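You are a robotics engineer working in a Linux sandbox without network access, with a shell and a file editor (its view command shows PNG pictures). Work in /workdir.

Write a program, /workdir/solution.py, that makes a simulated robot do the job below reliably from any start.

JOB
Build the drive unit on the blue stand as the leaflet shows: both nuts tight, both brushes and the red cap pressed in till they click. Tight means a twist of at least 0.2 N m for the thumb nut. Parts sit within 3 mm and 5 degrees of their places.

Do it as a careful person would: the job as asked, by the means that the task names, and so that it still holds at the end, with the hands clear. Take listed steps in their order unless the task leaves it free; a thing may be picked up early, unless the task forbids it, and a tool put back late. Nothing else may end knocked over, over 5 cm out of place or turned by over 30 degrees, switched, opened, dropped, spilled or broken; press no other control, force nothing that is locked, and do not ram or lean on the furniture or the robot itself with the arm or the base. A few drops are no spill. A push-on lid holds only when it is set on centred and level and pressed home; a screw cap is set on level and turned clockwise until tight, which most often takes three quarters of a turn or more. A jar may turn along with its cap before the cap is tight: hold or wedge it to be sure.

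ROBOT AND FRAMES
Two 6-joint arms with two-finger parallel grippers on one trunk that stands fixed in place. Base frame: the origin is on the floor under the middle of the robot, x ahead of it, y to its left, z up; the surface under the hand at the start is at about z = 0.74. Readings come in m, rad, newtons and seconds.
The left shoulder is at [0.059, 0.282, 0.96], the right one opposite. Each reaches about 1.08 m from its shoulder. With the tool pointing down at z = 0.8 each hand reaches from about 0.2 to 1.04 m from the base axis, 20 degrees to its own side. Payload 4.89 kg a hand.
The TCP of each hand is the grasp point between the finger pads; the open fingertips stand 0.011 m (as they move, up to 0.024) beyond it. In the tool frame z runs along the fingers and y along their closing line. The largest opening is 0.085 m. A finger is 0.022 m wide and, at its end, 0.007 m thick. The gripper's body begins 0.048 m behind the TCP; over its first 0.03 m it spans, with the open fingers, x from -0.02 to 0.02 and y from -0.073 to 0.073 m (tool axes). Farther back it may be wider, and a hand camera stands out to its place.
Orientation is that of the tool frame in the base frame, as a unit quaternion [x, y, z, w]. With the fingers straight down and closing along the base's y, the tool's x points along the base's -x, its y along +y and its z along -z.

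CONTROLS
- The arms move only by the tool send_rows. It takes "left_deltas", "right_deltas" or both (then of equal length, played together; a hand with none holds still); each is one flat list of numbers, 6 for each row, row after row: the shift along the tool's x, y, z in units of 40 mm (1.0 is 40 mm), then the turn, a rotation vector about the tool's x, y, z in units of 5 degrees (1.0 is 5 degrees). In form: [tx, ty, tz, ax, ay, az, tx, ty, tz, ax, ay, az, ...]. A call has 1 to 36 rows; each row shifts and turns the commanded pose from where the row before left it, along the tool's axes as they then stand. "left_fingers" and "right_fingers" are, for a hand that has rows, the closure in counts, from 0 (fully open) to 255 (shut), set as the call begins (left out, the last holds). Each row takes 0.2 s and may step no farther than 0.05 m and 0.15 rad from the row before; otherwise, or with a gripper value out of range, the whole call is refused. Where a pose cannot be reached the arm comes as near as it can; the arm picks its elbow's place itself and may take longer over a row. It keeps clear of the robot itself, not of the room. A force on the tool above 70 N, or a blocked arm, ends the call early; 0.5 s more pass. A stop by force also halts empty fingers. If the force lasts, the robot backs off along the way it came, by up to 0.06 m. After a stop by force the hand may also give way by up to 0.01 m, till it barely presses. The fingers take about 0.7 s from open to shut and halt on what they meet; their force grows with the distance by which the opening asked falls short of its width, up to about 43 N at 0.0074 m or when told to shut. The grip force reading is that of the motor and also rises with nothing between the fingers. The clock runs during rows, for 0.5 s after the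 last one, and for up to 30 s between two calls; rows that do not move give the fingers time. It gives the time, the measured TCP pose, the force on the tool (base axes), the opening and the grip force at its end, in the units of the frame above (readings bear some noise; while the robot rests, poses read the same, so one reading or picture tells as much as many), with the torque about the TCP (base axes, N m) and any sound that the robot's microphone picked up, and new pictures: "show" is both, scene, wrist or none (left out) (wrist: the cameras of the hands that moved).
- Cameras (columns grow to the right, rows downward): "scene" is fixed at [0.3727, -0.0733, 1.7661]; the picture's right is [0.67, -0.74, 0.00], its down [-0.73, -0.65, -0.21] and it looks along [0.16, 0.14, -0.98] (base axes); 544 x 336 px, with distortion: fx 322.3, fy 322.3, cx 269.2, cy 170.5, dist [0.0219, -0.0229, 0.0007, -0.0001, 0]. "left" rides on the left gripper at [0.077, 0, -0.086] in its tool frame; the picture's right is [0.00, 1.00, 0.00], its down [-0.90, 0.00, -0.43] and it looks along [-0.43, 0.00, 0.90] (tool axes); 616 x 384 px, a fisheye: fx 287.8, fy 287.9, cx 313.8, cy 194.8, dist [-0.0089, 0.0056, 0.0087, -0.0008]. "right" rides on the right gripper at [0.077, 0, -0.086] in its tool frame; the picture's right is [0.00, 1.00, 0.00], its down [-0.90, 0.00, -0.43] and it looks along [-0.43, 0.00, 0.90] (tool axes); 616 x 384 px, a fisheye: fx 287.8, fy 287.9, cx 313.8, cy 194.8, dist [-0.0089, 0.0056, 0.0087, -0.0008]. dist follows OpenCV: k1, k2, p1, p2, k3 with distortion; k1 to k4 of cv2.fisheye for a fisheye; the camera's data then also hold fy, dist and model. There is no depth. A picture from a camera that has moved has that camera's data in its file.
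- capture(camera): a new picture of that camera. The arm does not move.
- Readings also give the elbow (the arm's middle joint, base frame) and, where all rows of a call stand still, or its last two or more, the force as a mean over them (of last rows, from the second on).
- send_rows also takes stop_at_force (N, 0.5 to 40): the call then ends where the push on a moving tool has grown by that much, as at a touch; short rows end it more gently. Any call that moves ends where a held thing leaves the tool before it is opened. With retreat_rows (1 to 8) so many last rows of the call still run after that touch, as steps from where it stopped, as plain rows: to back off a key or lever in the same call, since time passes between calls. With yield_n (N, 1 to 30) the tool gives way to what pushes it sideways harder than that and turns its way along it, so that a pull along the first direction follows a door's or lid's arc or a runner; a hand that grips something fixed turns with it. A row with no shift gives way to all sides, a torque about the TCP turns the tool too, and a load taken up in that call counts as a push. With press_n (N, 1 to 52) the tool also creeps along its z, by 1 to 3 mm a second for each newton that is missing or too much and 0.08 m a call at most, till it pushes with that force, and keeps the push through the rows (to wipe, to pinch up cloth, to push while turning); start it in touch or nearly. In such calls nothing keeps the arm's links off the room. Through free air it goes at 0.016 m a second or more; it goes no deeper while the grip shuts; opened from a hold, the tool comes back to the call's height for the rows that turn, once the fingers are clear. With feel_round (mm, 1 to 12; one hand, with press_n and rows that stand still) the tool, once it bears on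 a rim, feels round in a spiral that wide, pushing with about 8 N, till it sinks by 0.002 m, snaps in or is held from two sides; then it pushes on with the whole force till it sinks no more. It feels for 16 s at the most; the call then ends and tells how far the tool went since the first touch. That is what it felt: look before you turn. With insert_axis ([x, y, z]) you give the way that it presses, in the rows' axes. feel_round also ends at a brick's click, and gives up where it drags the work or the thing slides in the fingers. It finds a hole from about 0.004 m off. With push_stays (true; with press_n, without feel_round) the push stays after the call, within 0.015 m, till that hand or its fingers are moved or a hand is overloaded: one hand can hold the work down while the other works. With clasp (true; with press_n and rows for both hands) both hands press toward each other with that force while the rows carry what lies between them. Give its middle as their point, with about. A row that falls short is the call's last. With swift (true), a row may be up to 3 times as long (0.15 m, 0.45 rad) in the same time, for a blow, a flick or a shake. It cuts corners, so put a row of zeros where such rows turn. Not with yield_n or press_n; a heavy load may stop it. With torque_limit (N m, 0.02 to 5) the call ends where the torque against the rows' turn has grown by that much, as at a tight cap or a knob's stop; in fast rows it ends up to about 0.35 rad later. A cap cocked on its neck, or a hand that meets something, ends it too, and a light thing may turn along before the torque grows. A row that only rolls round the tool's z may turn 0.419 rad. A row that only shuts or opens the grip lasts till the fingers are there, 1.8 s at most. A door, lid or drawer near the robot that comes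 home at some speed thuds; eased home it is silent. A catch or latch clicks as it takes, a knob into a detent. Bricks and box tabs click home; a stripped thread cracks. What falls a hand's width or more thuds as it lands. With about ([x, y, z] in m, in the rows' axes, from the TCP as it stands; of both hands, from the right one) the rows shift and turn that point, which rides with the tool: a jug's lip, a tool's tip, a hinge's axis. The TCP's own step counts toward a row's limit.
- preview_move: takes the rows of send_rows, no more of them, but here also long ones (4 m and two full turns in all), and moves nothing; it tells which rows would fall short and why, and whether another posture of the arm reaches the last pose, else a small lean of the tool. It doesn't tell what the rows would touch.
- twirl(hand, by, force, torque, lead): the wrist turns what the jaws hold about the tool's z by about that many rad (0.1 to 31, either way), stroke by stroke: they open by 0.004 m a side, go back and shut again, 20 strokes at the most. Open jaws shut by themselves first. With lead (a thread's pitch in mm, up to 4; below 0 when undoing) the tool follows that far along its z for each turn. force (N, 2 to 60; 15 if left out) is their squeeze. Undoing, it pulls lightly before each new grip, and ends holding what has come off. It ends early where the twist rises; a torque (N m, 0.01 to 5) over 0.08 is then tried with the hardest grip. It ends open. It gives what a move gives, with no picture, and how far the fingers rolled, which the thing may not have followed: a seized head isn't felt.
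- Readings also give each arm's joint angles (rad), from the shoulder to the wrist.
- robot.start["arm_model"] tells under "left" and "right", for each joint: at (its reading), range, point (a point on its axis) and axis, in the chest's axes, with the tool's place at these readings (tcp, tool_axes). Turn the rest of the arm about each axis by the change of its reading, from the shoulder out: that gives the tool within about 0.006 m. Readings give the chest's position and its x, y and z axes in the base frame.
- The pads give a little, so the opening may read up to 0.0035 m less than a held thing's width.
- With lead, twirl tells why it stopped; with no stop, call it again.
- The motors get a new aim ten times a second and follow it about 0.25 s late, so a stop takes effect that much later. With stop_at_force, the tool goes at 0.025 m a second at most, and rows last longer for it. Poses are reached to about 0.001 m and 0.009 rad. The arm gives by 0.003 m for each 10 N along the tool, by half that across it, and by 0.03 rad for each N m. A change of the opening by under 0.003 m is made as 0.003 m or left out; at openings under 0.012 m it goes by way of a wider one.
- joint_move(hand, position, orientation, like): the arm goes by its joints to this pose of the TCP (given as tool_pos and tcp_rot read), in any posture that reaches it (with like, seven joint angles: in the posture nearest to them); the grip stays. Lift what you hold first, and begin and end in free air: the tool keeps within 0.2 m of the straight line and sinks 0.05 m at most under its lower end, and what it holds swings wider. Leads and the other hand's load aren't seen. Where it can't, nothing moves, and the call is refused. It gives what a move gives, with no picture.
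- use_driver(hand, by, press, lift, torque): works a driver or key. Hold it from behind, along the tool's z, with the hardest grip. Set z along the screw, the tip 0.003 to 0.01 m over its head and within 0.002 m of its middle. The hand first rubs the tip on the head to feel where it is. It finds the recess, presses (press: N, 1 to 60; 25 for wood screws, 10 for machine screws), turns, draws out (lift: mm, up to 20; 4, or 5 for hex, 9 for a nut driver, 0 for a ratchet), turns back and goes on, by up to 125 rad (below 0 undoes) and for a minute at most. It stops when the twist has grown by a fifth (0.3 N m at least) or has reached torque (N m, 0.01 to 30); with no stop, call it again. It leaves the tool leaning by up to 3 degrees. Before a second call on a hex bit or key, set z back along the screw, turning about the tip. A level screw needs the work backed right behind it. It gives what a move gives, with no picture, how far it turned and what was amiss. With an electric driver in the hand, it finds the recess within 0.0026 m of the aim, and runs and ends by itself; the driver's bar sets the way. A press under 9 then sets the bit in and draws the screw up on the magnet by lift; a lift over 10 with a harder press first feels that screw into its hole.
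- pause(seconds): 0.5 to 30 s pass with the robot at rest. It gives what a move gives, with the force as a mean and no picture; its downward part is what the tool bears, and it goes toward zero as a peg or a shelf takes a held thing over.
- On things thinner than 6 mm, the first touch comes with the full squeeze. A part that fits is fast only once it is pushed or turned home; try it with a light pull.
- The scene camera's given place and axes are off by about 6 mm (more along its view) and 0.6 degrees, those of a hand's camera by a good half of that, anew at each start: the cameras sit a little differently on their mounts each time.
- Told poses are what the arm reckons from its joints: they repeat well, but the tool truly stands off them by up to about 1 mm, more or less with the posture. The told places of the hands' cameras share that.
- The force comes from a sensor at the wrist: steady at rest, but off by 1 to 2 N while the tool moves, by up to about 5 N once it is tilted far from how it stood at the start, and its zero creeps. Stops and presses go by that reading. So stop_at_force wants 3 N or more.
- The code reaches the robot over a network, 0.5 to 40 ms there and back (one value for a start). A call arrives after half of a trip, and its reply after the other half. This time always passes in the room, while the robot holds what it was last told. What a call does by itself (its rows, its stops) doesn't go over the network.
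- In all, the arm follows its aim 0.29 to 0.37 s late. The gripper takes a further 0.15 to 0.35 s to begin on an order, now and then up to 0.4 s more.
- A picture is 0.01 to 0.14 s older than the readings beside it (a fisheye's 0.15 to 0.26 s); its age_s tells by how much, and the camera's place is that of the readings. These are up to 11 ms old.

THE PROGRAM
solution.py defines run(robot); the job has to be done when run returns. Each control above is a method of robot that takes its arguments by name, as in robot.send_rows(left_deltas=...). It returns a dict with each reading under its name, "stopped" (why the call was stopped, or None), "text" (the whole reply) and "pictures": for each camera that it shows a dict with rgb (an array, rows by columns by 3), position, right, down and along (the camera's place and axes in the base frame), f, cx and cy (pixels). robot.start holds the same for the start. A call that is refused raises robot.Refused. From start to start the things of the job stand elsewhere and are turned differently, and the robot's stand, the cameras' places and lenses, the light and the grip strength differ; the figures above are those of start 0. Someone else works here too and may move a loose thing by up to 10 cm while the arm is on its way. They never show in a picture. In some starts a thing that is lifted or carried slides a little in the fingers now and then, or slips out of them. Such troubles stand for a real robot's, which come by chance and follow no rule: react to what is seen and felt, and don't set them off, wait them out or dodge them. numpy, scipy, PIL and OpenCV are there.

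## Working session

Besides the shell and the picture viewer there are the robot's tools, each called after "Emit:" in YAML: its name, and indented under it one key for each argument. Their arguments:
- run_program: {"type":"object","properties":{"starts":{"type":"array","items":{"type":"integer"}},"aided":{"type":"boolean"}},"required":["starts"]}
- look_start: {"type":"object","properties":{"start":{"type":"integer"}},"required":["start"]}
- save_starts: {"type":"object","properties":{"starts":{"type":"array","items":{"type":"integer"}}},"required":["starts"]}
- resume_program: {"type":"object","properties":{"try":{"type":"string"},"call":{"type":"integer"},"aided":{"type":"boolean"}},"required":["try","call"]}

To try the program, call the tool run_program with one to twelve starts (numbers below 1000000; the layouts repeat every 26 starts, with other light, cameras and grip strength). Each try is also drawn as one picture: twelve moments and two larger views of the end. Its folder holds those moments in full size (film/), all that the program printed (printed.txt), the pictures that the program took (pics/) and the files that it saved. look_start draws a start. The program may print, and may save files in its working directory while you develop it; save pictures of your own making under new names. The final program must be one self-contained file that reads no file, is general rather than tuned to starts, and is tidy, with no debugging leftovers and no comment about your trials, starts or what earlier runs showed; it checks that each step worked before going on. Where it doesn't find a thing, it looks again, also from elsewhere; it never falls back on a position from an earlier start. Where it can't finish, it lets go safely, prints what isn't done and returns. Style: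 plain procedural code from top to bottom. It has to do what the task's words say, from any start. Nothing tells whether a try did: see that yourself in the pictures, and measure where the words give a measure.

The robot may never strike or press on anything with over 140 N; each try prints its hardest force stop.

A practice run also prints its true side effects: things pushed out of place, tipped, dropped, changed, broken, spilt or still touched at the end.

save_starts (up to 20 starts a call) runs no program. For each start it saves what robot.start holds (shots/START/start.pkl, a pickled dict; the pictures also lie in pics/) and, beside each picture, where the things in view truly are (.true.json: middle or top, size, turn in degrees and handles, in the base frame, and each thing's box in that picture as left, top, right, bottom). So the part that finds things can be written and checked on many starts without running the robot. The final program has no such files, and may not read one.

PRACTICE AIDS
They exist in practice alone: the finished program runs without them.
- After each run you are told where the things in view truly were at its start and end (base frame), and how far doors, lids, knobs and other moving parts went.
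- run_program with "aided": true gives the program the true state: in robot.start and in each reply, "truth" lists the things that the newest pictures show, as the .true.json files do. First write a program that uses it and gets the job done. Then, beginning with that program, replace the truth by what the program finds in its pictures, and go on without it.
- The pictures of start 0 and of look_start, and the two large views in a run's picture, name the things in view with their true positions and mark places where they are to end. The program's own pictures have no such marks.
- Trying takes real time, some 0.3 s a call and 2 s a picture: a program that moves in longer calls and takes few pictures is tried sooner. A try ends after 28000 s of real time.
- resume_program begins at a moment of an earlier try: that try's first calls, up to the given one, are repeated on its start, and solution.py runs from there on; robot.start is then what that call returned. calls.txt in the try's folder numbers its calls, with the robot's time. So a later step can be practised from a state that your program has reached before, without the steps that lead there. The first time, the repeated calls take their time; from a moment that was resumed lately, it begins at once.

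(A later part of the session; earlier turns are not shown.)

```bash
cd /workdir; cat src/86_recover.py src/90_run.py
```

```text
# ---------------------------------------------------------------- after a setback

def put_back(cell, plan):
    """Lowers the held part to where it was taken from."""
    travel(cell, plan.hand, above(cell, plan.hand, plan.pick))
    feel_to(cell, plan.hand, plan.pick, 5, 8 if plan.thing.kind in LARGE else 4.5)
    let_go(cell, plan, plan.pick @ plan.grip.pose)


def empty_hand(cell, plan):
    back_out(cell, plan)
    for tilt in resting_tilts(plan.thing.kind) if plan.seat.entry else ():
        plan.seat = bench_seat(cell, plan.thing, tilt)
        if plan_setting(cell, plan):
            set_down(cell, plan)
            return
    put_back(cell, plan)


def account_for(cell, plan):
    """Finds out where a part has gone that left the fingers: into its seat, or onto the bench."""
    hand, thing = plan.hand, plan.thing
    place = apply(hand.pose @ hand.grip, SHAPES[thing.kind].middle)
    over, guided = over_its_seat(plan, 12), over_its_seat(plan, 4) and way_left(plan) < plan.seat.entry - 5
    let_go(cell, plan, plan.target if over else plan.pick @ plan.grip.pose)
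    score = seen_in_seat(cell, plan, views_of_seat(cell, plan))[0] + 0.14 * (thing.kind == "bearing") if over else 0
    note("account", place, over, guided, score)
    cell.things.remove(thing)
    if score > 0.58 or not search_round(cell, thing.kind, place) and (guided or score > 0.38):
        cell.things.append(thing)
        count_as_fitted(plan)


def recover(cell):
    """Gets both hands empty and clear again after a setback."""
    plan = cell.plan
    take_readings(cell, cell.robot.pause(seconds=1))
    if plan and plan.hand.held:
        (empty_hand if abs(plan.hand.opening - plan.grip.width) < 4 else account_for)(cell, plan)
    for hand in cell.hands:
        rise(cell, hand)


# ---------------------------------------------------------------- the job

def attempt(cell, action, *arguments, retries=4):
    """Tells whether an action went through. After a setback, the hands are got empty and clear."""
    try:
        action(cell, *arguments)
        return True
    except (Setback, cell.robot.Refused, ValueError, IndexError) as setback:
        print("Setback:", setback)
    if retries:
        attempt(cell, recover, retries=retries - 1)
    return False


def insist(cell, task, action, *arguments):
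    if not any(attempt(cell, action, *arguments) for _ in range(3)):
        raise Setback(f"could not {task}")


def clear_the_stand(cell):
    for thing in list(cell.things):
        for _ in range(4):
            if thing in cell.things and hemmed_in(cell, thing):
                plan = next_move(cell, thing, bench_seat(cell, thing, resting_tilts(thing.kind)[0]))
                note("CLEAR", plan and plan.thing.kind)
                if plan and look_closely(cell, plan):
                    pick_up(cell, plan)
                    set_down(cell, plan)


def do_step(cell, step):
    waiting = list(step)
    while waiting:
        seat = min(waiting, key=lambda seat: (not seat.part, seat.tries // 2))
        if seat.part:
            waiting.remove(seat)
            if seat.kind == "nut":
                insist(cell, "tighten a nut", screw_down, seat)
        elif seat.tries < 8:
            seat.tries += 1
            attempt(cell, fill, seat)
            checkpoint(cell, seat)
        else:
            raise Setback(f"could not fit the {seat.kind}")
    if step[0].kind == "brush":
        insist(cell, "press the brushes in", press_brushes, step)
    if step[0].kind == "cap":
        insist(cell, "press the cap on", press_cap, step[0])


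def withdraw(cell):
    for hand in sorted(cell.hands, key=lambda hand: -hand.aim[2, 3]):
        park(cell, hand)


def run(robot):
    build_shapes()
    cell, steps_done = make_cell(robot), 0
    try:
        insist(cell, "find the blue stand", find_stand)
        cell.steps = leaflet_steps(cell)
        insist(cell, "look over the bench", survey)
        attempt(cell, clear_the_stand)
        for step in cell.steps:
            do_step(cell, step)
            steps_done += 1
        print("The drive unit is built.")
    except Setback as setback:
        left = [seat.kind for step in cell.steps[steps_done:] for seat in step] or KIT
        print(f"Not finished: {setback}. The steps with these parts are not done: {', '.join(left)}.")
    attempt(cell, withdraw)
```

```bash
cd /workdir; cat src/10_basics.py src/60_arms.py src/65_clear.py
```

```text
"""Builds the drive unit on the blue stand, in the order of its leaflet.

Lengths are in millimetres and angles in degrees. A pose is a 4 x 4 matrix in the base frame.
"""
import functools
import itertools

import cv2
import numpy as np
from scipy import ndimage
from scipy.spatial import cKDTree
from scipy.spatial.transform import Rotation

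cv2.setNumThreads(1)

BENCH = 740.0
X, Y, Z = np.eye(3)
NO_POINTS = np.zeros((0, 3))


class Record:
    def __init__(self, **fields):
        self.__dict__.update(fields)


# ---------------------------------------------------------------- poses

def unit(v):
    v = np.asarray(v, float)
    return v / np.maximum(np.linalg.norm(v, axis=-1, keepdims=True), 1e-9)


def norm(v):
    return np.linalg.norm(v, axis=-1)


def angle_between(a, b):
    return float(np.degrees(np.arccos(np.clip(unit(a) @ unit(b), -1, 1))))


def swing_to(a, b):
    """The rotation vector that turns one direction into another."""
    return unit(np.cross(a, b)) * angle_between(a, b)


def shift(v):
    pose = np.eye(4)
    pose[:3, 3] = v
    return pose


def turn(rotation_vector, about=(0, 0, 0)):
    pose = np.eye(4)
    pose[:3, :3] = cv2.Rodrigues(np.radians(np.asarray(rotation_vector, float)))[0]
    pose[:3, 3] = about - pose[:3, :3] @ about
    return pose


def turn_of(pose):
    return np.degrees(cv2.Rodrigues(np.ascontiguousarray(pose[:3, :3]))[0].ravel())


def inverse(pose):
    back = np.eye(4)
    back[:3, :3] = pose[:3, :3].T
    back[:3, 3] = -pose[:3, :3].T @ pose[:3, 3]
    return back


def apply(pose, points):
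    return np.asarray(points) @ pose[:3, :3].T + pose[:3, 3]


def frame(origin, z, y=None):
    """The pose at origin with the given z axis, and a y axis as near to y as can be."""
    z = unit(z)
    if y is None:
        y = Y if abs(z[1]) < 0.9 else X
    x = unit(np.cross(y, z))
    pose = shift(origin)
    pose[:3, :3] = np.column_stack([x, np.cross(z, x), z])
    return pose


def heading(degrees):
    return np.array([np.cos(np.radians(degrees)), np.sin(np.radians(degrees)), 0.0])


def between(a, b, share):
    pose = a @ turn(share * turn_of(inverse(a) @ b))
    pose[:3, 3] = a[:3, 3] + share * (b[:3, 3] - a[:3, 3])
    return pose


def thinned(count, most):
    return np.linspace(0, count - 1, min(count, most)).astype(int)


# ---------------------------------------------------------------- moving the arms

DOWN = np.diag([-1.0, 1.0, -1.0, 1.0])
ROLL_LIMIT = 168
OUT_OF_REACH = "out of reach"


class Setback(Exception):
    """Something didn't go as planned."""


def take_readings(cell, reply):
    for hand in cell.hands:
        hand.pose = shift(1000 * np.array(reply[hand.name + "_tool_pos"]) + hand.offset)
        hand.pose[:3, :3] = Rotation.from_quat(reply[hand.name + "_tcp_rot"]).as_matrix()
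        hand.opening = 1000 * reply[hand.name + "_opening"]
        hand.force = np.array(reply[hand.name + "_ft_force"])
        hand.torque = np.array(reply[hand.name + "_ft_torque"])
    cell.reply = reply


def make_cell(robot):
    cell = Record(robot=robot, hands=[], things=[], stand=None, steps=[], pins=[], set_aside=[], plan=None,
                  clutter=NO_POINTS, snags=NO_POINTS, last_stop=np.zeros(3), tight_spot=np.zeros(3), mirages=[],
                  surveys=0)
    for name, side in (("left", 1), ("right", -1)):
        base = 1000 * np.add(robot.start["chest position"], robot.start["arm_model"][name]["point"][0])
        cell.hands.append(Record(name=name, side=side, base=base, offset=np.zeros(3), mount=NOMINAL_MOUNT, tint=None,
                                 held=None, grip=None, view=None))
    take_readings(cell, robot.start)
    for hand, other in zip(cell.hands, cell.hands[::-1]):
        hand.aim, hand.other = hand.pose, other
    return cell


def posture(hand, tool):
    """How the arm stands with its tool at a pose. Its links are pairs of end points."""
    pointing = tool[:3, 2]
    wrist = tool[:3, 3] - 242 * pointing
    out = wrist - hand.base
    swing = np.degrees(np.arctan2(out[1], out[0]) + hand.side * np.arcsin(min(1, 134 / norm(out[:2]))))
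    ahead, inward = heading(swing), heading(swing - 90 * hand.side)
    stub = unit(ahead * -pointing[2] + Z * (pointing @ ahead))
    knuckle = wrist - 100 * stub
    span = knuckle - 134 * inward - hand.base
    length = norm(span)
    along = (425 ** 2 - 392 ** 2 + length ** 2) / (2 * length)
    upward = unit(Z * (span @ ahead) - ahead * span[2])
    elbow = hand.base + along * unit(span) + np.sqrt(max(0, 425 ** 2 - along ** 2)) * upward
    roll = np.degrees(np.arctan2(stub @ tool[:3, 1], -stub @ tool[:3, 0]))
    askew = abs(pointing @ inward)
    off_the_robot = all(hand.side * point[1] > (-370 if point[0] > 220 else 330) for point in (wrist, knuckle))
    return Record(roll=roll, spare=817 - length, askew=askew,
                  possible=185 < length < 806 and span @ ahead > 150 and askew < 0.96 and off_the_robot,
                  links=np.array([(hand.base + 138 * inward, elbow + 138 * inward), (elbow, hand.base + span),
                                  (knuckle - 147 * inward, knuckle), (knuckle, wrist + 10 * stub),
                                  (wrist - 20 * pointing, wrist + 105 * pointing)]))


def within_reach(hand, tool):
    arm = posture(hand, tool)
    return arm.possible and abs(arm.roll) < ROLL_LIMIT


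def tool_pose(place, yaw=0.0, lean=(0, 0, 0)):
    return shift(place) @ turn(lean) @ turn(yaw * Z) @ DOWN


def yaw_and_lean(tool):
    lean = swing_to(-Z, tool[:3, 2])
    upright = turn(-lean) @ tool
    return np.degrees(np.arctan2(-upright[1, 0], -upright[0, 0])), lean


def line(hand, start, goal, step=42.0):
    """Poses on a straight way, turning whichever way round the wrist allows."""
    (first_yaw, first_lean), (last_yaw, last_lean) = yaw_and_lean(start), yaw_and_lean(goal)
    short = (last_yaw - first_yaw + 180) % 360 - 180
    for sweep in (short, short - np.copysign(360, short)):
        turning = norm(last_lean - first_lean) + abs(sweep)
        count = int(max(norm(goal[:3, 3] - start[:3, 3]) / step, turning / 8)) + 1
        poses = [tool_pose(start[:3, 3] + share * (goal[:3, 3] - start[:3, 3]), first_yaw + share * sweep,
                           first_lean + share * (last_lean - first_lean)) for share in np.linspace(0, 1, count + 1)]
        if np.abs(np.diff([posture(hand, pose).roll for pose in poses])).max() < 180:
            break
    return poses[1:]


def closure(opening):
    return int(np.clip(round((85.2 - opening) / 0.335), 0, 255)) if opening else 255


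def rows_between(poses):
    steps = [inverse(a) @ b for a, b in zip(poses, poses[1:])]
    return [float(value) for step in steps for value in (*step[:3, 3] / 40, *turn_of(step) / 5)]


def send(cell, hand, poses, opening=None, **options):
    """Plays a row for each pose. Tells why the robot stopped early, or None."""
    if opening is not None:
        options[hand.name + "_fingers"] = closure(opening)
    for first in range(0, len(poses), 36):
        batch = [hand.aim] + poses[first:first + 36]
        options[hand.name + "_deltas"] = rows_between(batch)
        take_readings(cell, cell.robot.send_rows(**options))
        stopped = cell.reply["stopped"] or (OUT_OF_REACH if OUT_OF_REACH in cell.reply["text"] else "")
        hand.aim = hand.pose if stopped or "press_n" in options else batch[-1]
        if "row's line" in stopped:
            way = unit(batch[-1][:3, 3] - batch[0][:3, 3])
            hand.aim = shift(way * (way @ (hand.pose[:3, 3] - batch[-1][:3, 3]))) @ batch[-1]
        if stopped:
            return stopped
    return None


def correct_aim(hand, lag=2.5):
    """Rows are steps from the last aim, so small errors add up unless the aim is drawn toward the readings."""
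    drift = hand.pose[:3, 3] - hand.aim[:3, 3]
    hand.aim = shift(drift * np.clip(1 - 0.7 / max(norm(drift), 0.1), 0.1, 1)) @ hand.aim
    if norm(turn_of(hand.pose @ inverse(hand.aim))) > lag:
        note("AIM TURNED", turn_of(hand.pose @ inverse(hand.aim)), hand=hand)
        hand.aim = hand.pose


def move(cell, hand, *goals, opening=None, step=42.0):
    """Goes through free air from goal to goal, leaving out any that is out of reach, and comes to rest."""
    while goals:
        poses = [hand.aim]
        for goal in goals:
            poses += line(hand, poses[-1], goal, step)
        stopped = send(cell, hand, poses[1:] + 2 * poses[-1:], opening)
        if stopped and stopped != OUT_OF_REACH:
            raise Setback(f"the {hand.name} arm was stopped: {stopped}")
        note(stopped, "stroke", "OUT OF REACH", goals[-1][:3, 3], hand.pose[:3, 3], hand=hand)
        reached = np.argmin([norm((goal - hand.pose)[:3, 3]) for goal in goals])
        goals = goals[reached + 1:] if stopped else ()
    correct_aim(hand)


def settle(cell, hand, goal, opening=None, back=Z, step=8.0):
    """The arm ignores very small last steps, so an exact pose is reached from a little way off."""
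    near = shift(2.4 * back) @ turn(1.3 * Z, goal[:3, 3]) @ goal
    move(cell, hand, near, goal, opening=opening, step=step)


def set_fingers(cell, hand, opening):
    return send(cell, hand, [hand.aim], opening)


def look(cell, hand):
    picture = cell.robot.capture(camera=hand.name)["pictures"][hand.name]
    return make_view(picture, hand)


def viewpoint(target, distance, yaw, lean=(0, 0, 0), off_axis=12):
    """The tool's pose that shows a target in the part of the picture that the fingers leave free."""
    sight = np.array([-np.sin(np.radians(off_axis)), 0, np.cos(np.radians(off_axis))])
    return tool_pose(target, yaw, lean) @ shift(-NOMINAL_MOUNT[:3, 3] - distance * sight)


# ---------------------------------------------------------------- keeping clear of things

LINK_RADII = np.array([62, 52, 43, 43, 41])


def obstacles(cell, *but):
    """Points on everything that stands on the bench."""
    things = [thing for thing in cell.things if thing.state != "held" and thing not in but]
    return np.vstack([cell.clutter] + [skin_of(thing) for thing in things])


def unit_so_far(cell, *but):
    return [thing for thing in cell.things if thing.state == "fixed" and thing not in but]


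def box_points(low, high, spacing):
    steps = [np.linspace(a, b, 2 + int((b - a) / spacing)) for a, b in zip(low, high)]
    return np.array(list(itertools.product(*steps)))


def hand_points(opening, spacing=16):
    return np.vstack([box_points(low, high, spacing) for low, high in zip(*hand_boxes(opening))])


@functools.cache
def swept_hand(narrow, wide):
    """Points on the outside of the hand as it goes from one opening to another; its body is given some air."""
    lows, highs = zip(hand_boxes(narrow), hand_boxes(wide))
    blocks = []
    for low, high in zip(np.minimum(*lows), np.maximum(*highs)):
        spacing, air = (4, 0) if high[2] > 0 else (7, 3)
        points = box_points(low, high + air * Z, spacing)
        blocks.append(points[np.any(np.isclose(points, high + air * Z), 1) | np.any(np.isclose(points, low)[:, :2], 1)])
    return np.vstack(blocks)


def hand_room(tool, opening, points, most=10.0):
    """How near the hand comes to any of the points, up to a distance that is ample."""
    local = (points - tool[:3, 3]) @ tool[:3, :3]
    room = most
    for low, high in zip(*hand_boxes(opening)):
        near = local[(local[:, 2] < high[2] + room) & (local[:, 0] > low[0] - room) & (local[:, 0] < high[0] + room)]
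        if len(near):
            room = min(room, norm(np.maximum(np.maximum(low - near, near - high), 0)).min())
    return room


def link_distances(links, points):
    starts, ways = links[:, None, 0], links[:, None, 1] - links[:, None, 0]
    along = np.clip(np.sum((points - starts) * ways, -1) / np.sum(ways ** 2, -1), 0, 1)
    return norm(points - starts - along[..., None] * ways) - LINK_RADII[:, None]


def arm_room(hand, tool, points):
    links = posture(hand, tool).links
    points = points[points[:, 2] > links[..., 2].min() - 70][::5]
    return link_distances(links, points).min(initial=links[..., 2].min() - 60 - BENCH)


def height_map(points, margin):
    heights = np.full((300, 400), BENCH, np.float32)
    np.maximum.at(heights, map_cells(points), points[:, 2])
    return cv2.dilate(heights, cv2.getStructuringElement(cv2.MORPH_ELLIPSE, (margin // 2 + 1,) * 2))


def map_cells(points):
    return tuple(np.clip(((points[:, :2] + (0, 800)) / 4).astype(int), 0, (299, 399)).T)


def safe_heights(cell, hand, tools, floor=BENCH, margin=16):
    """For each pose, the lowest height of the TCP at which the hand and its load clear everything."""
    ground = np.maximum(height_map(obstacles(cell), margin), floor)
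    if hand.held:
        body = np.vstack([hand_points(hand.opening), apply(hand.grip, SHAPES[hand.held.kind].skin[:600])])
    else:
        body = np.vstack([hand_points(85), hand_points(20)])
    heights = []
    for tool in tools:
        wrist = [np.linspace(a, b, 8) + way for a, b in posture(hand, tool).links[2:]
                 for way in (-36 * Z, *(28 * heading(90 * k) - 24 * Z for k in range(4)))]
        points = np.vstack([apply(tool, body), *wrist])
        heights.append(tool[2, 3] + np.max(ground[map_cells(points)] - points[:, 2]) + 0.75 * margin)
    return np.array(heights)


def at_least(tool, height):
    return shift(max(0, height - tool[2, 3]) * Z) @ tool


def above(cell, hand, tool):
    return at_least(tool, safe_heights(cell, hand, [tool])[0])


def drawn_in(hand, tool, spare=8):
    while posture(hand, tool).spare < spare:
        tool = shift(3 * unit((hand.base - tool[:3, 3]) * (1, 1, 0))) @ tool
    return tool


def cross_over(cell, hand, goal, opening=None, floor=BENCH):
    """Goes straight up, across no higher than needed, and straight down to the goal."""
    way = [hand.aim] + line(hand, hand.aim, goal, 12)
    for _ in range(2):
        heights = ndimage.maximum_filter1d(safe_heights(cell, hand, way, floor), 7)
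        heights = np.minimum(np.maximum.accumulate(heights), np.maximum.accumulate(heights[::-1])[::-1])
        way = [drawn_in(hand, at_least(tool, height)) for tool, height in zip(way, heights)]
    move(cell, hand, *way[:-1:3], way[-1], goal, opening=opening)


def rise(cell, hand, least=0):
    move(cell, hand, drawn_in(hand, above(cell, hand, shift(least * Z) @ hand.aim)), step=25)


def park(cell, hand):
    place = tool_pose(hand.base + (330, 110 * hand.side, 70))
    if norm(hand.aim[:3, 3] - place[:3, 3]) > 10:
        cross_over(cell, hand, place, floor=BENCH + 180)


def travel(cell, hand, goal, opening=None):
    park(cell, hand.other)
    far = norm(goal[:2, 3] - hand.aim[:2, 3]) > 130
    from_afar = abs(hand.aim[1, 3]) > 500 and hand.aim[2, 3] > BENCH + 250
    cross_over(cell, hand, goal, opening, BENCH + (180 if from_afar else 40 if far else 0))


def room_between(hand, tool):
    """How near the two arms come with this hand's tool at a pose."""
    arms = []
    for one, pose in ((hand, tool), (hand.other, hand.other.pose)):
        links, body = posture(one, pose).links, apply(pose, hand_points(85, 40))
        axes = np.linspace(links[:, 0], links[:, 1], 12).reshape(-1, 3)
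        arms.append((np.vstack([axes, body]), np.r_[np.tile(LINK_RADII, 12), np.zeros(len(body))]))
    (points, radii), (other_points, other_radii) = arms
    return np.min(norm(points[:, None] - other_points) - radii[:, None] - other_radii)
```

```bash
cd /workdir; cat src/70_survey.py src/75_grasp.py src/78_seats.py
```

```text
# ---------------------------------------------------------------- getting to know the bench

KIT_RADIUS = 400


def look_from(cell, hand, tool, opening=85):
    """A picture from that pose, or from as much higher and nearer as it takes."""
    for _ in range(2):
        tool = above(cell, hand, drawn_in(hand, tool, 14))
    travel(cell, hand, tool, opening)
    return look(cell, hand)


def blue_patch(views):
    """The middle of the blue patch in front of the robot that is most like the stand's plate."""
    places = np.mgrid[350:900:4, -300:350:4, BENCH + 15:BENCH + 16][..., 0].transpose(1, 2, 0)
    blue, seen = np.zeros((2, *places.shape[:2]))
    for view in views:
        pixels = project(view, places)
        weights = look_up(view.free, pixels) / norm(places - view.pose[:3, 3]) ** 2
        blue += weights * look_up(colour_layers(view), pixels, BLUE) / 255
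        seen += weights
    blue = ndimage.gaussian_filter(blue / np.maximum(seen, 1e-12), 9)
    return places[np.unravel_index(blue.argmax(), blue.shape)] if blue.max() > 0.5 else None


def calibrate(cell, hand, place):
    """Learns the camera's true mount and colour cast from views round the stand, and gives the stand's pose."""
    views = [look_from(cell, hand, viewpoint(place, 285, yaw, lean)) for yaw, lean in (
        (0, (0, 0, 0)), (0, (24, 0, 0)), (0, (0, -24, 0)), (0, (-24, 0, 0)), (90, (0, -8, 0)), (-90, (0, -8, 0)))]
    hand.tint = bench_tint(views)
    for view in views:
        view.tint = hand.tint
    place = blue_patch(views)
    if place is None:
        raise Setback("the blue stand is not where it seemed to be")
    starts = [shift((place[0] + ahead, place[1], BENCH)) @ turn(yaw * Z)
              for yaw in range(0, 180, 15) for ahead in (-8, 0)]
    stands = [fit("stand", start, views[:1], (), (14, 10, 7, 4, 2), FLAT) for start in starts]
    stand = max(stands, key=lambda pose: edge_match("stand", pose, views[:1]))
    hand.mount, stand = fit_mount(views, hand.mount, stand)
    if edge_match("stand", stand, views) < 0.5:
        raise Setback("the blue stand could not be made out")
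    return stand


def find_stand(cell):
    cell.clutter = np.mgrid[300:960:12, -450:600:12, BENCH + 130:BENCH + 131].reshape(3, -1).T
    views = []
    for hand in cell.hands:
        views.append(make_view(cell.robot.start["pictures"][hand.name], hand))
        views[-1].tint = hand.tint = bench_tint(views[-1:])
    for ahead, aside in ((560, 0), (720, 0), (420, 0), (600, 200), (600, -200)):
        views.append(look_from(cell, cell.hands[1], tool_pose((ahead, aside, BENCH + 290))))
        place = blue_patch(views)
        if place is not None:
            stands = [calibrate(cell, hand, place) for hand in cell.hands[::-1]]
            cell.stand = Record(kind="stand", pose=stands[0].copy(), state="fixed")
            cell.stand.pose[:3, 3] = (stands[0][:3, 3] + stands[1][:3, 3]) / 2
            cell.things.append(cell.stand)
            for hand, stand in zip(cell.hands[::-1], stands):
                hand.offset = cell.stand.pose[:3, 3] - stand[:3, 3]
                hand.aim = shift(hand.offset) @ hand.aim
            return
    raise Setback("the blue stand was not found")


def nearer_hand(cell, place):
    return min(cell.hands, key=lambda hand: norm(hand.base[:2] - place[:2]))


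def survey_views(cell):
    """Pictures of the whole bench, from other places each time."""
    views, middle = [], cell.stand.pose[:3, 3] + 40 * min(cell.surveys, 1) * heading(110 * cell.surveys)
    cell.surveys += 1
    for column, aside in enumerate((400, 265, 130, -5, -140, -275)):
        for ahead in (-240, -125, -10, 105)[::-1 if column % 2 else 1]:
            hand, place = cell.hands[0 if aside > 0 else 1], middle + (ahead, aside, 0)
            views.append(look_from(cell, hand, viewpoint(place, 285, 0, off_axis=0)))
    return views


def grown(mask, millimetres):
    return ndimage.distance_transform_edt(~mask) * CELL <= millimetres if mask.any() else mask


def note_clutter(cell, volume, bench, behind):
    """Keeps points for what is no part of the kit: leaflets, pegs and whatever else covers the bench."""
    known = np.any([footprint(volume, thing) for thing in cell.things], 0)
    covered = bench & (volume.cells[GREEN, 0] < 60) & (volume.cells[AIR, 0] < 200) & (behind == 0) & ~grown(known, 10)
    covered = ndimage.binary_opening(covered, iterations=2)[::2, ::2]
    places, behind = volume.places[::2, ::2], behind[::2, ::2]
    blocks = [np.column_stack([places[covered], np.full(covered.sum(), BENCH + height)]) for height in (15, 30, 45)]
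    feet = places[(behind > 0) & (behind <= 2 * CELL)]
    blocks += [np.column_stack([feet + (0.66 * height - 2, 0), np.full(len(feet), BENCH + height)])
               for height in range(0, 260, 5)]
    for board in cell.things:
        if board.kind == "board":
            rows = (-28, 32) if board.pose[1, 3] > cell.stand.pose[1, 3] else (32,)
            blocks += [apply(board.pose, np.column_stack([circle(5, x, y, 6), np.full(6, height)]))
                       for x in rows for y in (-81, -27, 27, 81) for height in (14, 19)]
    cell.clutter = np.vstack(blocks)


def other_kits(cell, volume, bench):
    """The cells of large wooden boards far from the stand, whose parts belong to other kits."""
    own = np.any([footprint(volume, thing) for thing in cell.things], 0)
    wood = ndimage.binary_opening(bench & (volume.cells[WOOD, 2] > 128) & ~grown(own, 25), iterations=3)
    patches, count = ndimage.label(~grown(~grown(wood, 30), 30))
    boards = [number for number in range(1, count + 1) if np.sum(patches == number) * CELL ** 2 > 10000
              and norm(volume.places[patches == number].mean(0) - cell.stand.pose[:2, 3]) > KIT_RADIUS]
    return np.isin(patches, boards)


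def missing(cell, kinds):
    kinds = list(kinds)
    for thing in cell.things:
        if thing.kind in kinds:
            kinds.remove(thing.kind)
    return kinds


def worth_searching(cell, places):
    """False where a part has twice seemed to be and a close look has shown none."""
    return sum((norm(places - mirage[:2]) < 10 for mirage in cell.mirages), np.zeros(places.shape[:2])) < 2


def survey(cell, afresh=True):
    """Looks over the whole bench: for all loose things afresh, or just for missing parts, however they have fallen."""
    views = survey_views(cell)
    if afresh:
        cell.things = [thing for thing in cell.things if thing.state != "loose"]
    middle = cell.stand.pose[:3, 3]
    volume = colour_volume(views, middle - (290, 400, 0), middle + (310, 560, 0))
    green = ndimage.binary_opening(volume.cells[GREEN, 0] > 180, iterations=3)
    bench = np.outer(green.mean(1) > 0.05, green.mean(0) > 0.1)
    behind = backdrop(volume, cell.stand)
    allowed = bench & ~grown(behind > 0, 12)
    by_the_stand = allowed & (norm(volume.places - middle[:2]) < KIT_RADIUS)
    cell.things += find_things(volume, views, missing(cell, ("board", *FIXTURES)), cell.things, by_the_stand)
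    allowed &= ~other_kits(cell, volume, bench)
    likely = allowed & worth_searching(cell, volume.places)
    cell.things += find_things(volume, views, missing(cell, KIT), cell.things, likely, fallen=not afresh)
    cell.things += find_things(volume, views, missing(cell, ("board", *FIXTURES)), cell.things, by_the_stand)
    note_clutter(cell, volume, bench, behind)
    cell.area = Record(places=volume.places, allowed=allowed)


def search_round(cell, kind, place):
    """Looks for a part round the place where it was last known to be."""
    middle = np.r_[place[:2], BENCH]
    hand = nearer_hand(cell, middle)
    views = [look_from(cell, hand, viewpoint(middle + (ahead, aside, 0), 270, 0, off_axis=0))
             for ahead, aside in ((-100, -70), (30, -70), (30, 70), (-100, 70))]
    low = np.maximum(0, (middle[:2] - 250 - cell.area.places[0, 0]) // CELL).astype(int)
    window = np.s_[low[0]:low[0] + 250, low[1]:low[1] + 250]
    places = cell.area.places[window]
    volume = colour_volume(views, places[0, 0], places[-1, -1] + CELL / 2)
    allowed = cell.area.allowed[window] & (norm(places - middle[:2]) < 170) & worth_searching(cell, places)
    found = [thing for thing in find_things(volume, views, [kind], cell.things, allowed, True) if thing.score > 0.58]
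    note("search", kind, [(middle_of(t).round(), round(t.score, 2), round(angle_between(t.pose[:3, 2], Z))) for t in found])
    cell.things += found
    return found


# ---------------------------------------------------------------- choosing a grip

def band(width, low, high, least=3.0, spins=(0,), aside=0.0, droop=0, grazing=False, pitches=(0, 180)):
    """A stretch along a part where the pads may hold it: its width, its ends, how much of it they must cover.

    Its pitches are the least and the greatest angle between the fingers and the part's axis.
    A heavy part that is held far from its middle may droop in the grip by the given angle.
    For a grazing grip the fingertips go on down till they touch what the part lies on.
    """
    return Record(width=width, low=low, high=high, least=least, spins=spins, aside=aside, droop=droop, grazing=grazing,
                  pitches=pitches)


SKIM = 1.4
ACROSS = (90, 77, 103, 62, 118)
BANDS = {"shield": [band(5.7, 92, 126, 18, (0, 180), ROD, pitches=(0, 30)),
                    band(5.7, 14, 46, 18, (0, 180), ROD, pitches=(45, 135))],
         "field": [band(56, 8, 38, 10, ACROSS)],
         "armature": [band(23.6, 108, 128.5, 13, droop=30, pitches=(0, 75)), band(39.3, 76, 94, 17)],
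         "bracket": [band(56.5, 18, 25.2, 6, ACROSS)], "bearing": [band(30, 0, 9)],
         "short sleeve": [band(12.7, 0, 27, 7)], "long sleeve": [band(12.9, 0, 35, 7)],
         "washer": [band(18, 0, 2.4, 2.3), band(18, 0, 2.4 + SKIM, 0.9, grazing=True)],
         "nut": [band(25, 6, 14.5)], "brush": [band(13.7, 18.6, 35.4, 7)], "collar": [band(17.8, 0, 14.8, 5)],
         "fan": [band(56, 0, 12, 7)], "pulley": [band(40, 0, 18)], "cap": [band(17, 0, 11.7)]}
FLANGED = ("shield", "field", "bracket")
LARGE = FLANGED + ("armature",)
EITHER_WAY_UP = ("short sleeve", "long sleeve", "bearing", "field", "washer", "collar", "pulley")
GAP = 10
MOST_LEAN = 61
MARGIN_COSTS = {1: 6.0, 2: 3.0, 3: 1.5, 5: 0.5, 9: 0.0}


@functools.cache
def grips(kind):
    """Poses of a part in the tool's frame in which the pads can hold it, the best first."""
    options = []
    for zone, pitch, depth in itertools.product(BANDS[kind], range(-165, 181, 15), (-3, -1, 1, 3, 5.5, 8, 11, 14, 17)):
        tip, length = tip_reach(zone.width), zone.high - zone.low
        cosine, sine = np.cos(np.radians(pitch)), abs(np.sin(np.radians(pitch)))
        levels = np.linspace(zone.low - 1, zone.high + 2, int(np.clip(length + 2, 4, 10 if length < 20 else 7)))
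        levels = [SKIM + depth * cosine + 11 * sine] if zone.grazing else levels + 1.4 * (depth - 3) * cosine
        for spin, level in itertools.product(zone.spins, levels if pitch % 180 or depth == 3 else ()):
            pads = (tip - depth) * Z
            pose = shift(pads) @ turn((180 - pitch) * Y) @ turn(spin * Z) @ shift((0, -zone.aside, -level))
            points = apply(pose, np.linspace((0, zone.aside, zone.low), (0, zone.aside, zone.high), 40))
            held = (np.abs(points[:, 0]) < 10) & (points[:, 2] < tip - 0.7) & (points[:, 2] > tip - 34)
            if length * held.mean() >= zone.least and zone.pitches[0] <= abs(pitch) <= zone.pitches[1]:
                cost = (min(1, 20 / length) / held.mean() + abs(spin - zone.spins[0]) % 180 / 30 + zone.droop / 15
                        + (pitch != 0) / 2 + 2 * zone.grazing)
                options.append(Record(pose=pose, pitch=pitch, width=zone.width, droop=zone.droop, grazing=zone.grazing,
                                      pads=points[held].mean(0) if zone.grazing else pads, cost=cost))
    return sorted(options, key=lambda grip: grip.cost + abs(grip.pitch) / 30)


def alike(kind, pose, turned_over=False):
    """The poses in which a part looks the same as in the given one."""
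    if kind not in FLANGED + ("fan",):
        pose = frame(pose[:3, 3], pose[:3, 2], np.cross(Z, pose[:3, 2]) if abs(pose[2, 2]) < 0.995 else None)
    step = 180 if kind in FLANGED else 45 if kind == "brush" else 30 if kind == "fan" else 10
    poses = [pose @ turn(spin * Z) for spin in range(0, 360, step)]
    if turned_over and kind in EITHER_WAY_UP:
        poses += [pose @ turn(180 * Y, SHAPES[kind].middle) for pose in poses]
    return poses


def relief(points, middle):
    """Height maps of the surroundings of a place, grown sideways by each of the margins."""
    corner = middle[:2] - 300
    near = points[np.all(np.abs(points[:, :2] - middle[:2]) < 299, 1)]
    heights = np.full((600, 600), BENCH, np.float32)
    np.maximum.at(heights, tuple(np.round(near[:, :2] - corner).astype(int).T), near[:, 2])
    maps = [cv2.dilate(heights, cv2.getStructuringElement(cv2.MORPH_ELLIPSE, (2 * margin + 1,) * 2))
            for margin in MARGIN_COSTS]
    return Record(corner=corner, tall=points[points[:, 2] > BENCH + 15], maps=np.stack(maps, -1).reshape(-1, len(maps)))


def lifts_needed(ground, body, tool):
    """For each margin, how far the hand must stay above a pose to clear the ground."""
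    points = apply(tool, body)
    cells = np.clip(points[:, :2] - ground.corner + 0.5, 0, 599).astype(int)
    return np.maximum(0, np.max(ground.maps.take(600 * cells[:, 0] + cells[:, 1], 0).T.copy() - points[:, 2], 1) + 1.2)


def strain(hand, tool):
    arm = posture(hand, tool)
    return (max(0, 40 - arm.spare) / 25 + max(0, abs(arm.roll) - 130) / 40 + 8 * max(0, arm.askew - 0.8)
            + 7 * max(0, hand.side * tool[1, 2] - 0.55))


def best_station(hands, tools, ground, body, most_lean, most_lift, now=None):
    """For each hand, the best of several poses for the tool at one place."""
    options, best = [], {}
    for tool in tools:
        lean = angle_between(tool[:3, 2], -Z)
        if lean <= most_lean:
            turning = 0.15 * (1 + tool[0, 0]) if now is None else min(2, angle_between(tool[:3, 1], now[:3, 1]) / 8)
            lifts = lifts_needed(ground, body, tool)
            costs = np.where(lifts <= most_lift, list(MARGIN_COSTS.values()) + lifts / 15, np.inf)
            if costs.min() < np.inf:
                options.append(Record(tool=tool, lift=lifts[costs.argmin()],
                                      cost=costs.min() + lean / 30 + 4 * abs(tool[2, 1]) + turning))
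    for hand, option in itertools.product(hands, sorted(options, key=lambda option: option.cost)):
        tool = shift(option.lift * Z) @ option.tool
        to_beat = best[hand].cost if hand in best else np.inf
        if (option.cost < to_beat and option.cost + strain(hand, tool) < to_beat and within_reach(hand, tool)
                and within_reach(hand, shift(50 * Z) @ tool) and arm_room(hand, tool, ground.tall) > 4):
            best[hand] = Record(tool=option.tool, lift=option.lift, cost=option.cost + strain(hand, tool))
    return best


def least_lean(poses, grip):
    return np.degrees(np.arccos(min(1, np.max(-np.array(poses)[:, 2, :3] @ grip[2, :3]))))


def plan_move(cell, thing, seat):
    """The hand, the grip and the poses that best bring a thing to a seat, or None."""
    others, targets = obstacles(cell, thing), seat.poses
    here, there = relief(np.vstack([others, cell.snags]), middle_of(thing)), relief(others, targets[0][:3, 3])
    sources, best = alike(thing.kind, thing.pose, True), None
    for grip in grips(thing.kind):
        droop = np.sign(grip.pitch) * min(grip.droop * norm(thing.pose[:2, 2]), max(0, abs(grip.pitch) - 25))
        carried = turn(droop * Y, grip.pads) @ grip.pose
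        leans = least_lean(sources, grip.pose), least_lean(targets, carried)
        if (leans[0] > MOST_LEAN or leans[1] > seat.lean or best and grip.cost + sum(leans) / 30 + 0.3 >= best.cost
                or hand_room(np.eye(4), grip.width + 3, apply(grip.pose, SHAPES[thing.kind].skin)) < 1.2):
            continue
        body = swept_hand(grip.width, grip.width + GAP)
        picks = best_station(cell.hands, sources @ inverse(grip.pose), here, body, MOST_LEAN, 0.3)
        places = best_station(picks, targets @ inverse(carried), there, body, seat.lean, seat.drop) if picks else {}
        for hand, place in places.items():
            cost = grip.cost + picks[hand].cost + place.cost + 0.3 * (hand is not nearer_hand(cell, middle_of(thing)))
            if best is None or cost < best.cost:
                best = Record(thing=thing, seat=seat, hand=hand, grip=grip, pick=picks[hand].tool,
                              target=place.tool @ carried, drop=place.lift, cost=cost, pick_cost=picks[hand].cost)
    return best


def plan_setting(cell, plan):
    """Chooses the part's turn in its seat anew, as the hand now holds it. Tells whether there is any."""
    hand, seat = plan.hand, plan.seat
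    ground, body = relief(obstacles(cell), seat.poses[0][:3, 3]), swept_hand(plan.grip.width, plan.grip.width + GAP)
    tools = seat.poses @ inverse(hand.grip)
    place = best_station([hand], tools, ground, body, seat.lean + 10, seat.drop + 1.5, hand.aim).get(hand)
    if place:
        plan.target, plan.drop = place.tool @ hand.grip, min(place.lift, seat.drop)
    return place is not None


# ---------------------------------------------------------------- where the parts belong

THREAD, PITCH = 6.3, 1.0
ROD_TOP, SHAFT_TOP = 125.2, 171.5
PUSH_FITS = ("brush", "cap")


def make_seat(kind, poses, entry, drop=0, lean=80, pin=None):
    """A part goes in against its seat's z axis, or straight down onto the bench.

    Its entry is how far before the seat it meets what it goes onto, its drop how far it may be left to slide by itself.
    """
    return Record(kind=kind, poses=np.array(poses), out=poses[0][:3, 2] if entry else Z, entry=entry, drop=drop,
                  lean=lean, pin=pin, part=None, tries=0, surveys=0, strokes=0)


def leaflet_steps(cell):
    """The leaflet's steps, each a list of seats. Levels count from the top of the stand."""
    base = cell.stand.pose @ shift(40 * Z)
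    rods = [Record(kind="rod's end", owner="shield", pose=base @ shift((0, ROD * side, ROD_TOP)), play=1)
            for side in BOTH]
    shaft = Record(kind="shaft's end", owner="armature", pose=base @ shift(SHAFT_TOP * Z), play=4)
    cell.pins = rods + [shaft]
    for pin in cell.pins:
        pin.off = np.zeros(3)

    def in_the_middle(kind, level, entry, drop=0, pin=None):
        return make_seat(kind, alike(kind, base @ shift(level * Z)), entry - level, drop, pin=pin)

    def on_the_shaft(kind, level, drop=0):
        return in_the_middle(kind, level, SHAFT_TOP, drop, shaft)

    def on_the_rods(kind, level, drop=0):
        return [make_seat(kind, alike(kind, pin.pose @ shift((level - ROD_TOP) * Z)), ROD_TOP - level, drop, pin=pin)
                for pin in rods]

    brushes = [base @ shift((12.4 * side, 0, 91.1)) @ turn(90 * side * Y) for side in BOTH]
    return [[in_the_middle("shield", 0, 6)],
            [in_the_middle("bearing", 8, 14, 5.5), *on_the_rods("short sleeve", 8, 40)],
            [in_the_middle("field", 27, ROD_TOP - 8)],
            [in_the_middle("armature", SHAFT_TOP - 204, 17)],
            on_the_rods("long sleeve", 65),
            [in_the_middle("bracket", 82, SHAFT_TOP - 18, pin=shaft)],
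            [on_the_shaft("bearing", 107.3, 5.5), *on_the_rods("washer", 107.3, 6)],
            on_the_rods("nut", 110 + THREAD),
            [make_seat("brush", [pose, pose @ turn(180 * Z)], 16.6) for pose in brushes],
            [on_the_shaft("collar", 116.3, 12)],
            [on_the_shaft("fan", 131.3)],
            [on_the_shaft("pulley", 143.3)],
            [on_the_shaft("cap", 162.4)]]


def resting_tilts(kind):
    """How a part may be set down, the best first: the right way up, or at least nearer to that."""
    return (90,) if kind in ("armature", "brush") else (0, 75, 90) if kind in ("nut", "fan", "bracket") else (0, 90)


def bench_seat(cell, thing, tilt):
    """A free place on the bench for a thing, tilted so: near where it is, and with room all round."""
    shape, area = SHAPES[thing.kind], cell.area
    heights = height_map(obstacles(cell, thing), 4)[map_cells(area.places.reshape(-1, 2))]
    taken = heights.reshape(area.allowed.shape) > BENCH
    room = CELL * ndimage.distance_transform_edt(ndimage.binary_erosion(area.allowed, iterations=12) & ~taken)
    cells = np.argwhere(room[::5, ::5] > 20) * 5
    places = area.places[tuple(cells.T)]
    ways = [turn(spin * Z) @ turn(tilt * X) @ shift(-shape.middle) for spin in range(0, 360, 15)]
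    rooms, strides = [], (room.shape[1], 1)
    for way in ways:
        under = np.round(apply(way, shape.skin[:250])[:, :2] / CELL).astype(int)
        rooms.append(room.take(np.add.outer(cells @ strides, under @ strides), mode="clip").min(1))
    far = np.maximum(0, norm(places - nearer_hand(cell, middle_of(thing)).base[:2]) - 680)
    near_the_stand = np.maximum(0, 170 - norm(places - cell.stand.pose[:2, 3]))
    most, distance = np.max(rooms, 0), norm(places - middle_of(thing)[:2])
    best = np.argmin(1200 / np.clip(most, 1, 45) + 0.06 * distance + 0.2 * (far + near_the_stand))
    spins = (90, 270) if tilt else (0,)
    if tilt and thing.kind in ("field", "bracket"):
        spins = (61, 119, 241, 299) if tilt == 90 else (0, 180)
    ways = [way @ turn(spin * Z) for way, left in zip(ways, rooms) if left[best] >= 0.6 * most[best] for spin in spins]
    poses = [shift((*places[best], BENCH - apply(way, shape.corners)[:, 2].min())) @ way for way in ways]
    return make_seat(thing.kind, poses, 0, 3, MOST_LEAN)


def neighbours(cell, thing, distance=120):
    return [other for other in things_near(cell.things, middle_of(thing), distance)
            if other is not thing and other.state != "held" and other.kind != "board"]


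def lying_on(cell, thing):
    """The loose parts that the thing would strike on its way up."""
    points, covering = skin_of(thing), []
    for other in neighbours(cell, thing):
        if other.state == "loose":
            over = skin_of(other)
            pairs = cKDTree(points[:, :2]).sparse_distance_matrix(cKDTree(over[:, :2]), 0.8, output_type="ndarray")
            if len(pairs) > 8 and np.mean(over[pairs["j"], 2] - points[pairs["i"], 2]) > 2:
                covering.append(other)
    return covering


def plan_aside(cell, thing):
    for tilt in resting_tilts(thing.kind):
        plan = plan_move(cell, thing, bench_seat(cell, thing, tilt))
        if plan:
            return plan
    return None


def plan_for(cell, thing, seat):
    """The move to the seat, unless the thing can be gripped with much more room for setting it aside first."""
    direct = plan_move(cell, thing, seat)
    if direct and (direct.pick_cost < 4.5 or thing in cell.set_aside):
        return direct
    aside = plan_aside(cell, thing)
    return direct if direct and not (aside and aside.pick_cost < direct.pick_cost - 2.5) else aside


def next_move(cell, thing, seat):
    """What brings a thing nearer to its seat: the move there itself, one that makes it possible, or None."""
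    in_the_way = thing
    for _ in range(3):
        in_the_way = (lying_on(cell, in_the_way) + [in_the_way])[0]
    plan = plan_aside(cell, in_the_way) if in_the_way is not thing else None
    plan = plan or plan_for(cell, thing, seat)
    near = cKDTree(skin_of(thing))
    for other in sorted(neighbours(cell, thing, 60), key=lambda other: near.query(skin_of(other)[:200])[0].min()):
        if not plan and other.state == "loose" and other.kind in KIT and other not in cell.set_aside:
            plan = plan_aside(cell, other)
    return plan


def hemmed_in(cell, thing):
    """Whether the unit will have grown too high beside a part for the hand to get at it."""
    if thing.state != "loose" or thing.kind not in KIT or norm((middle_of(thing) - cell.stand.pose[:3, 3])[:2]) > 115:
        return False
    seats = sum(cell.steps, [])
    number = [seat.kind for seat in seats].index(thing.kind)
    unit_by_then = [Record(kind=seat.kind, pose=seat.poses[0], state="fixed") for seat in seats[:number]]
    later = Record(**{**vars(cell), "things": unit_by_then + [cell.stand, thing]})
    plan = plan_move(later, thing, seats[number])
    return number > 0 and (plan is None or plan.pick_cost > 3.5)
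```

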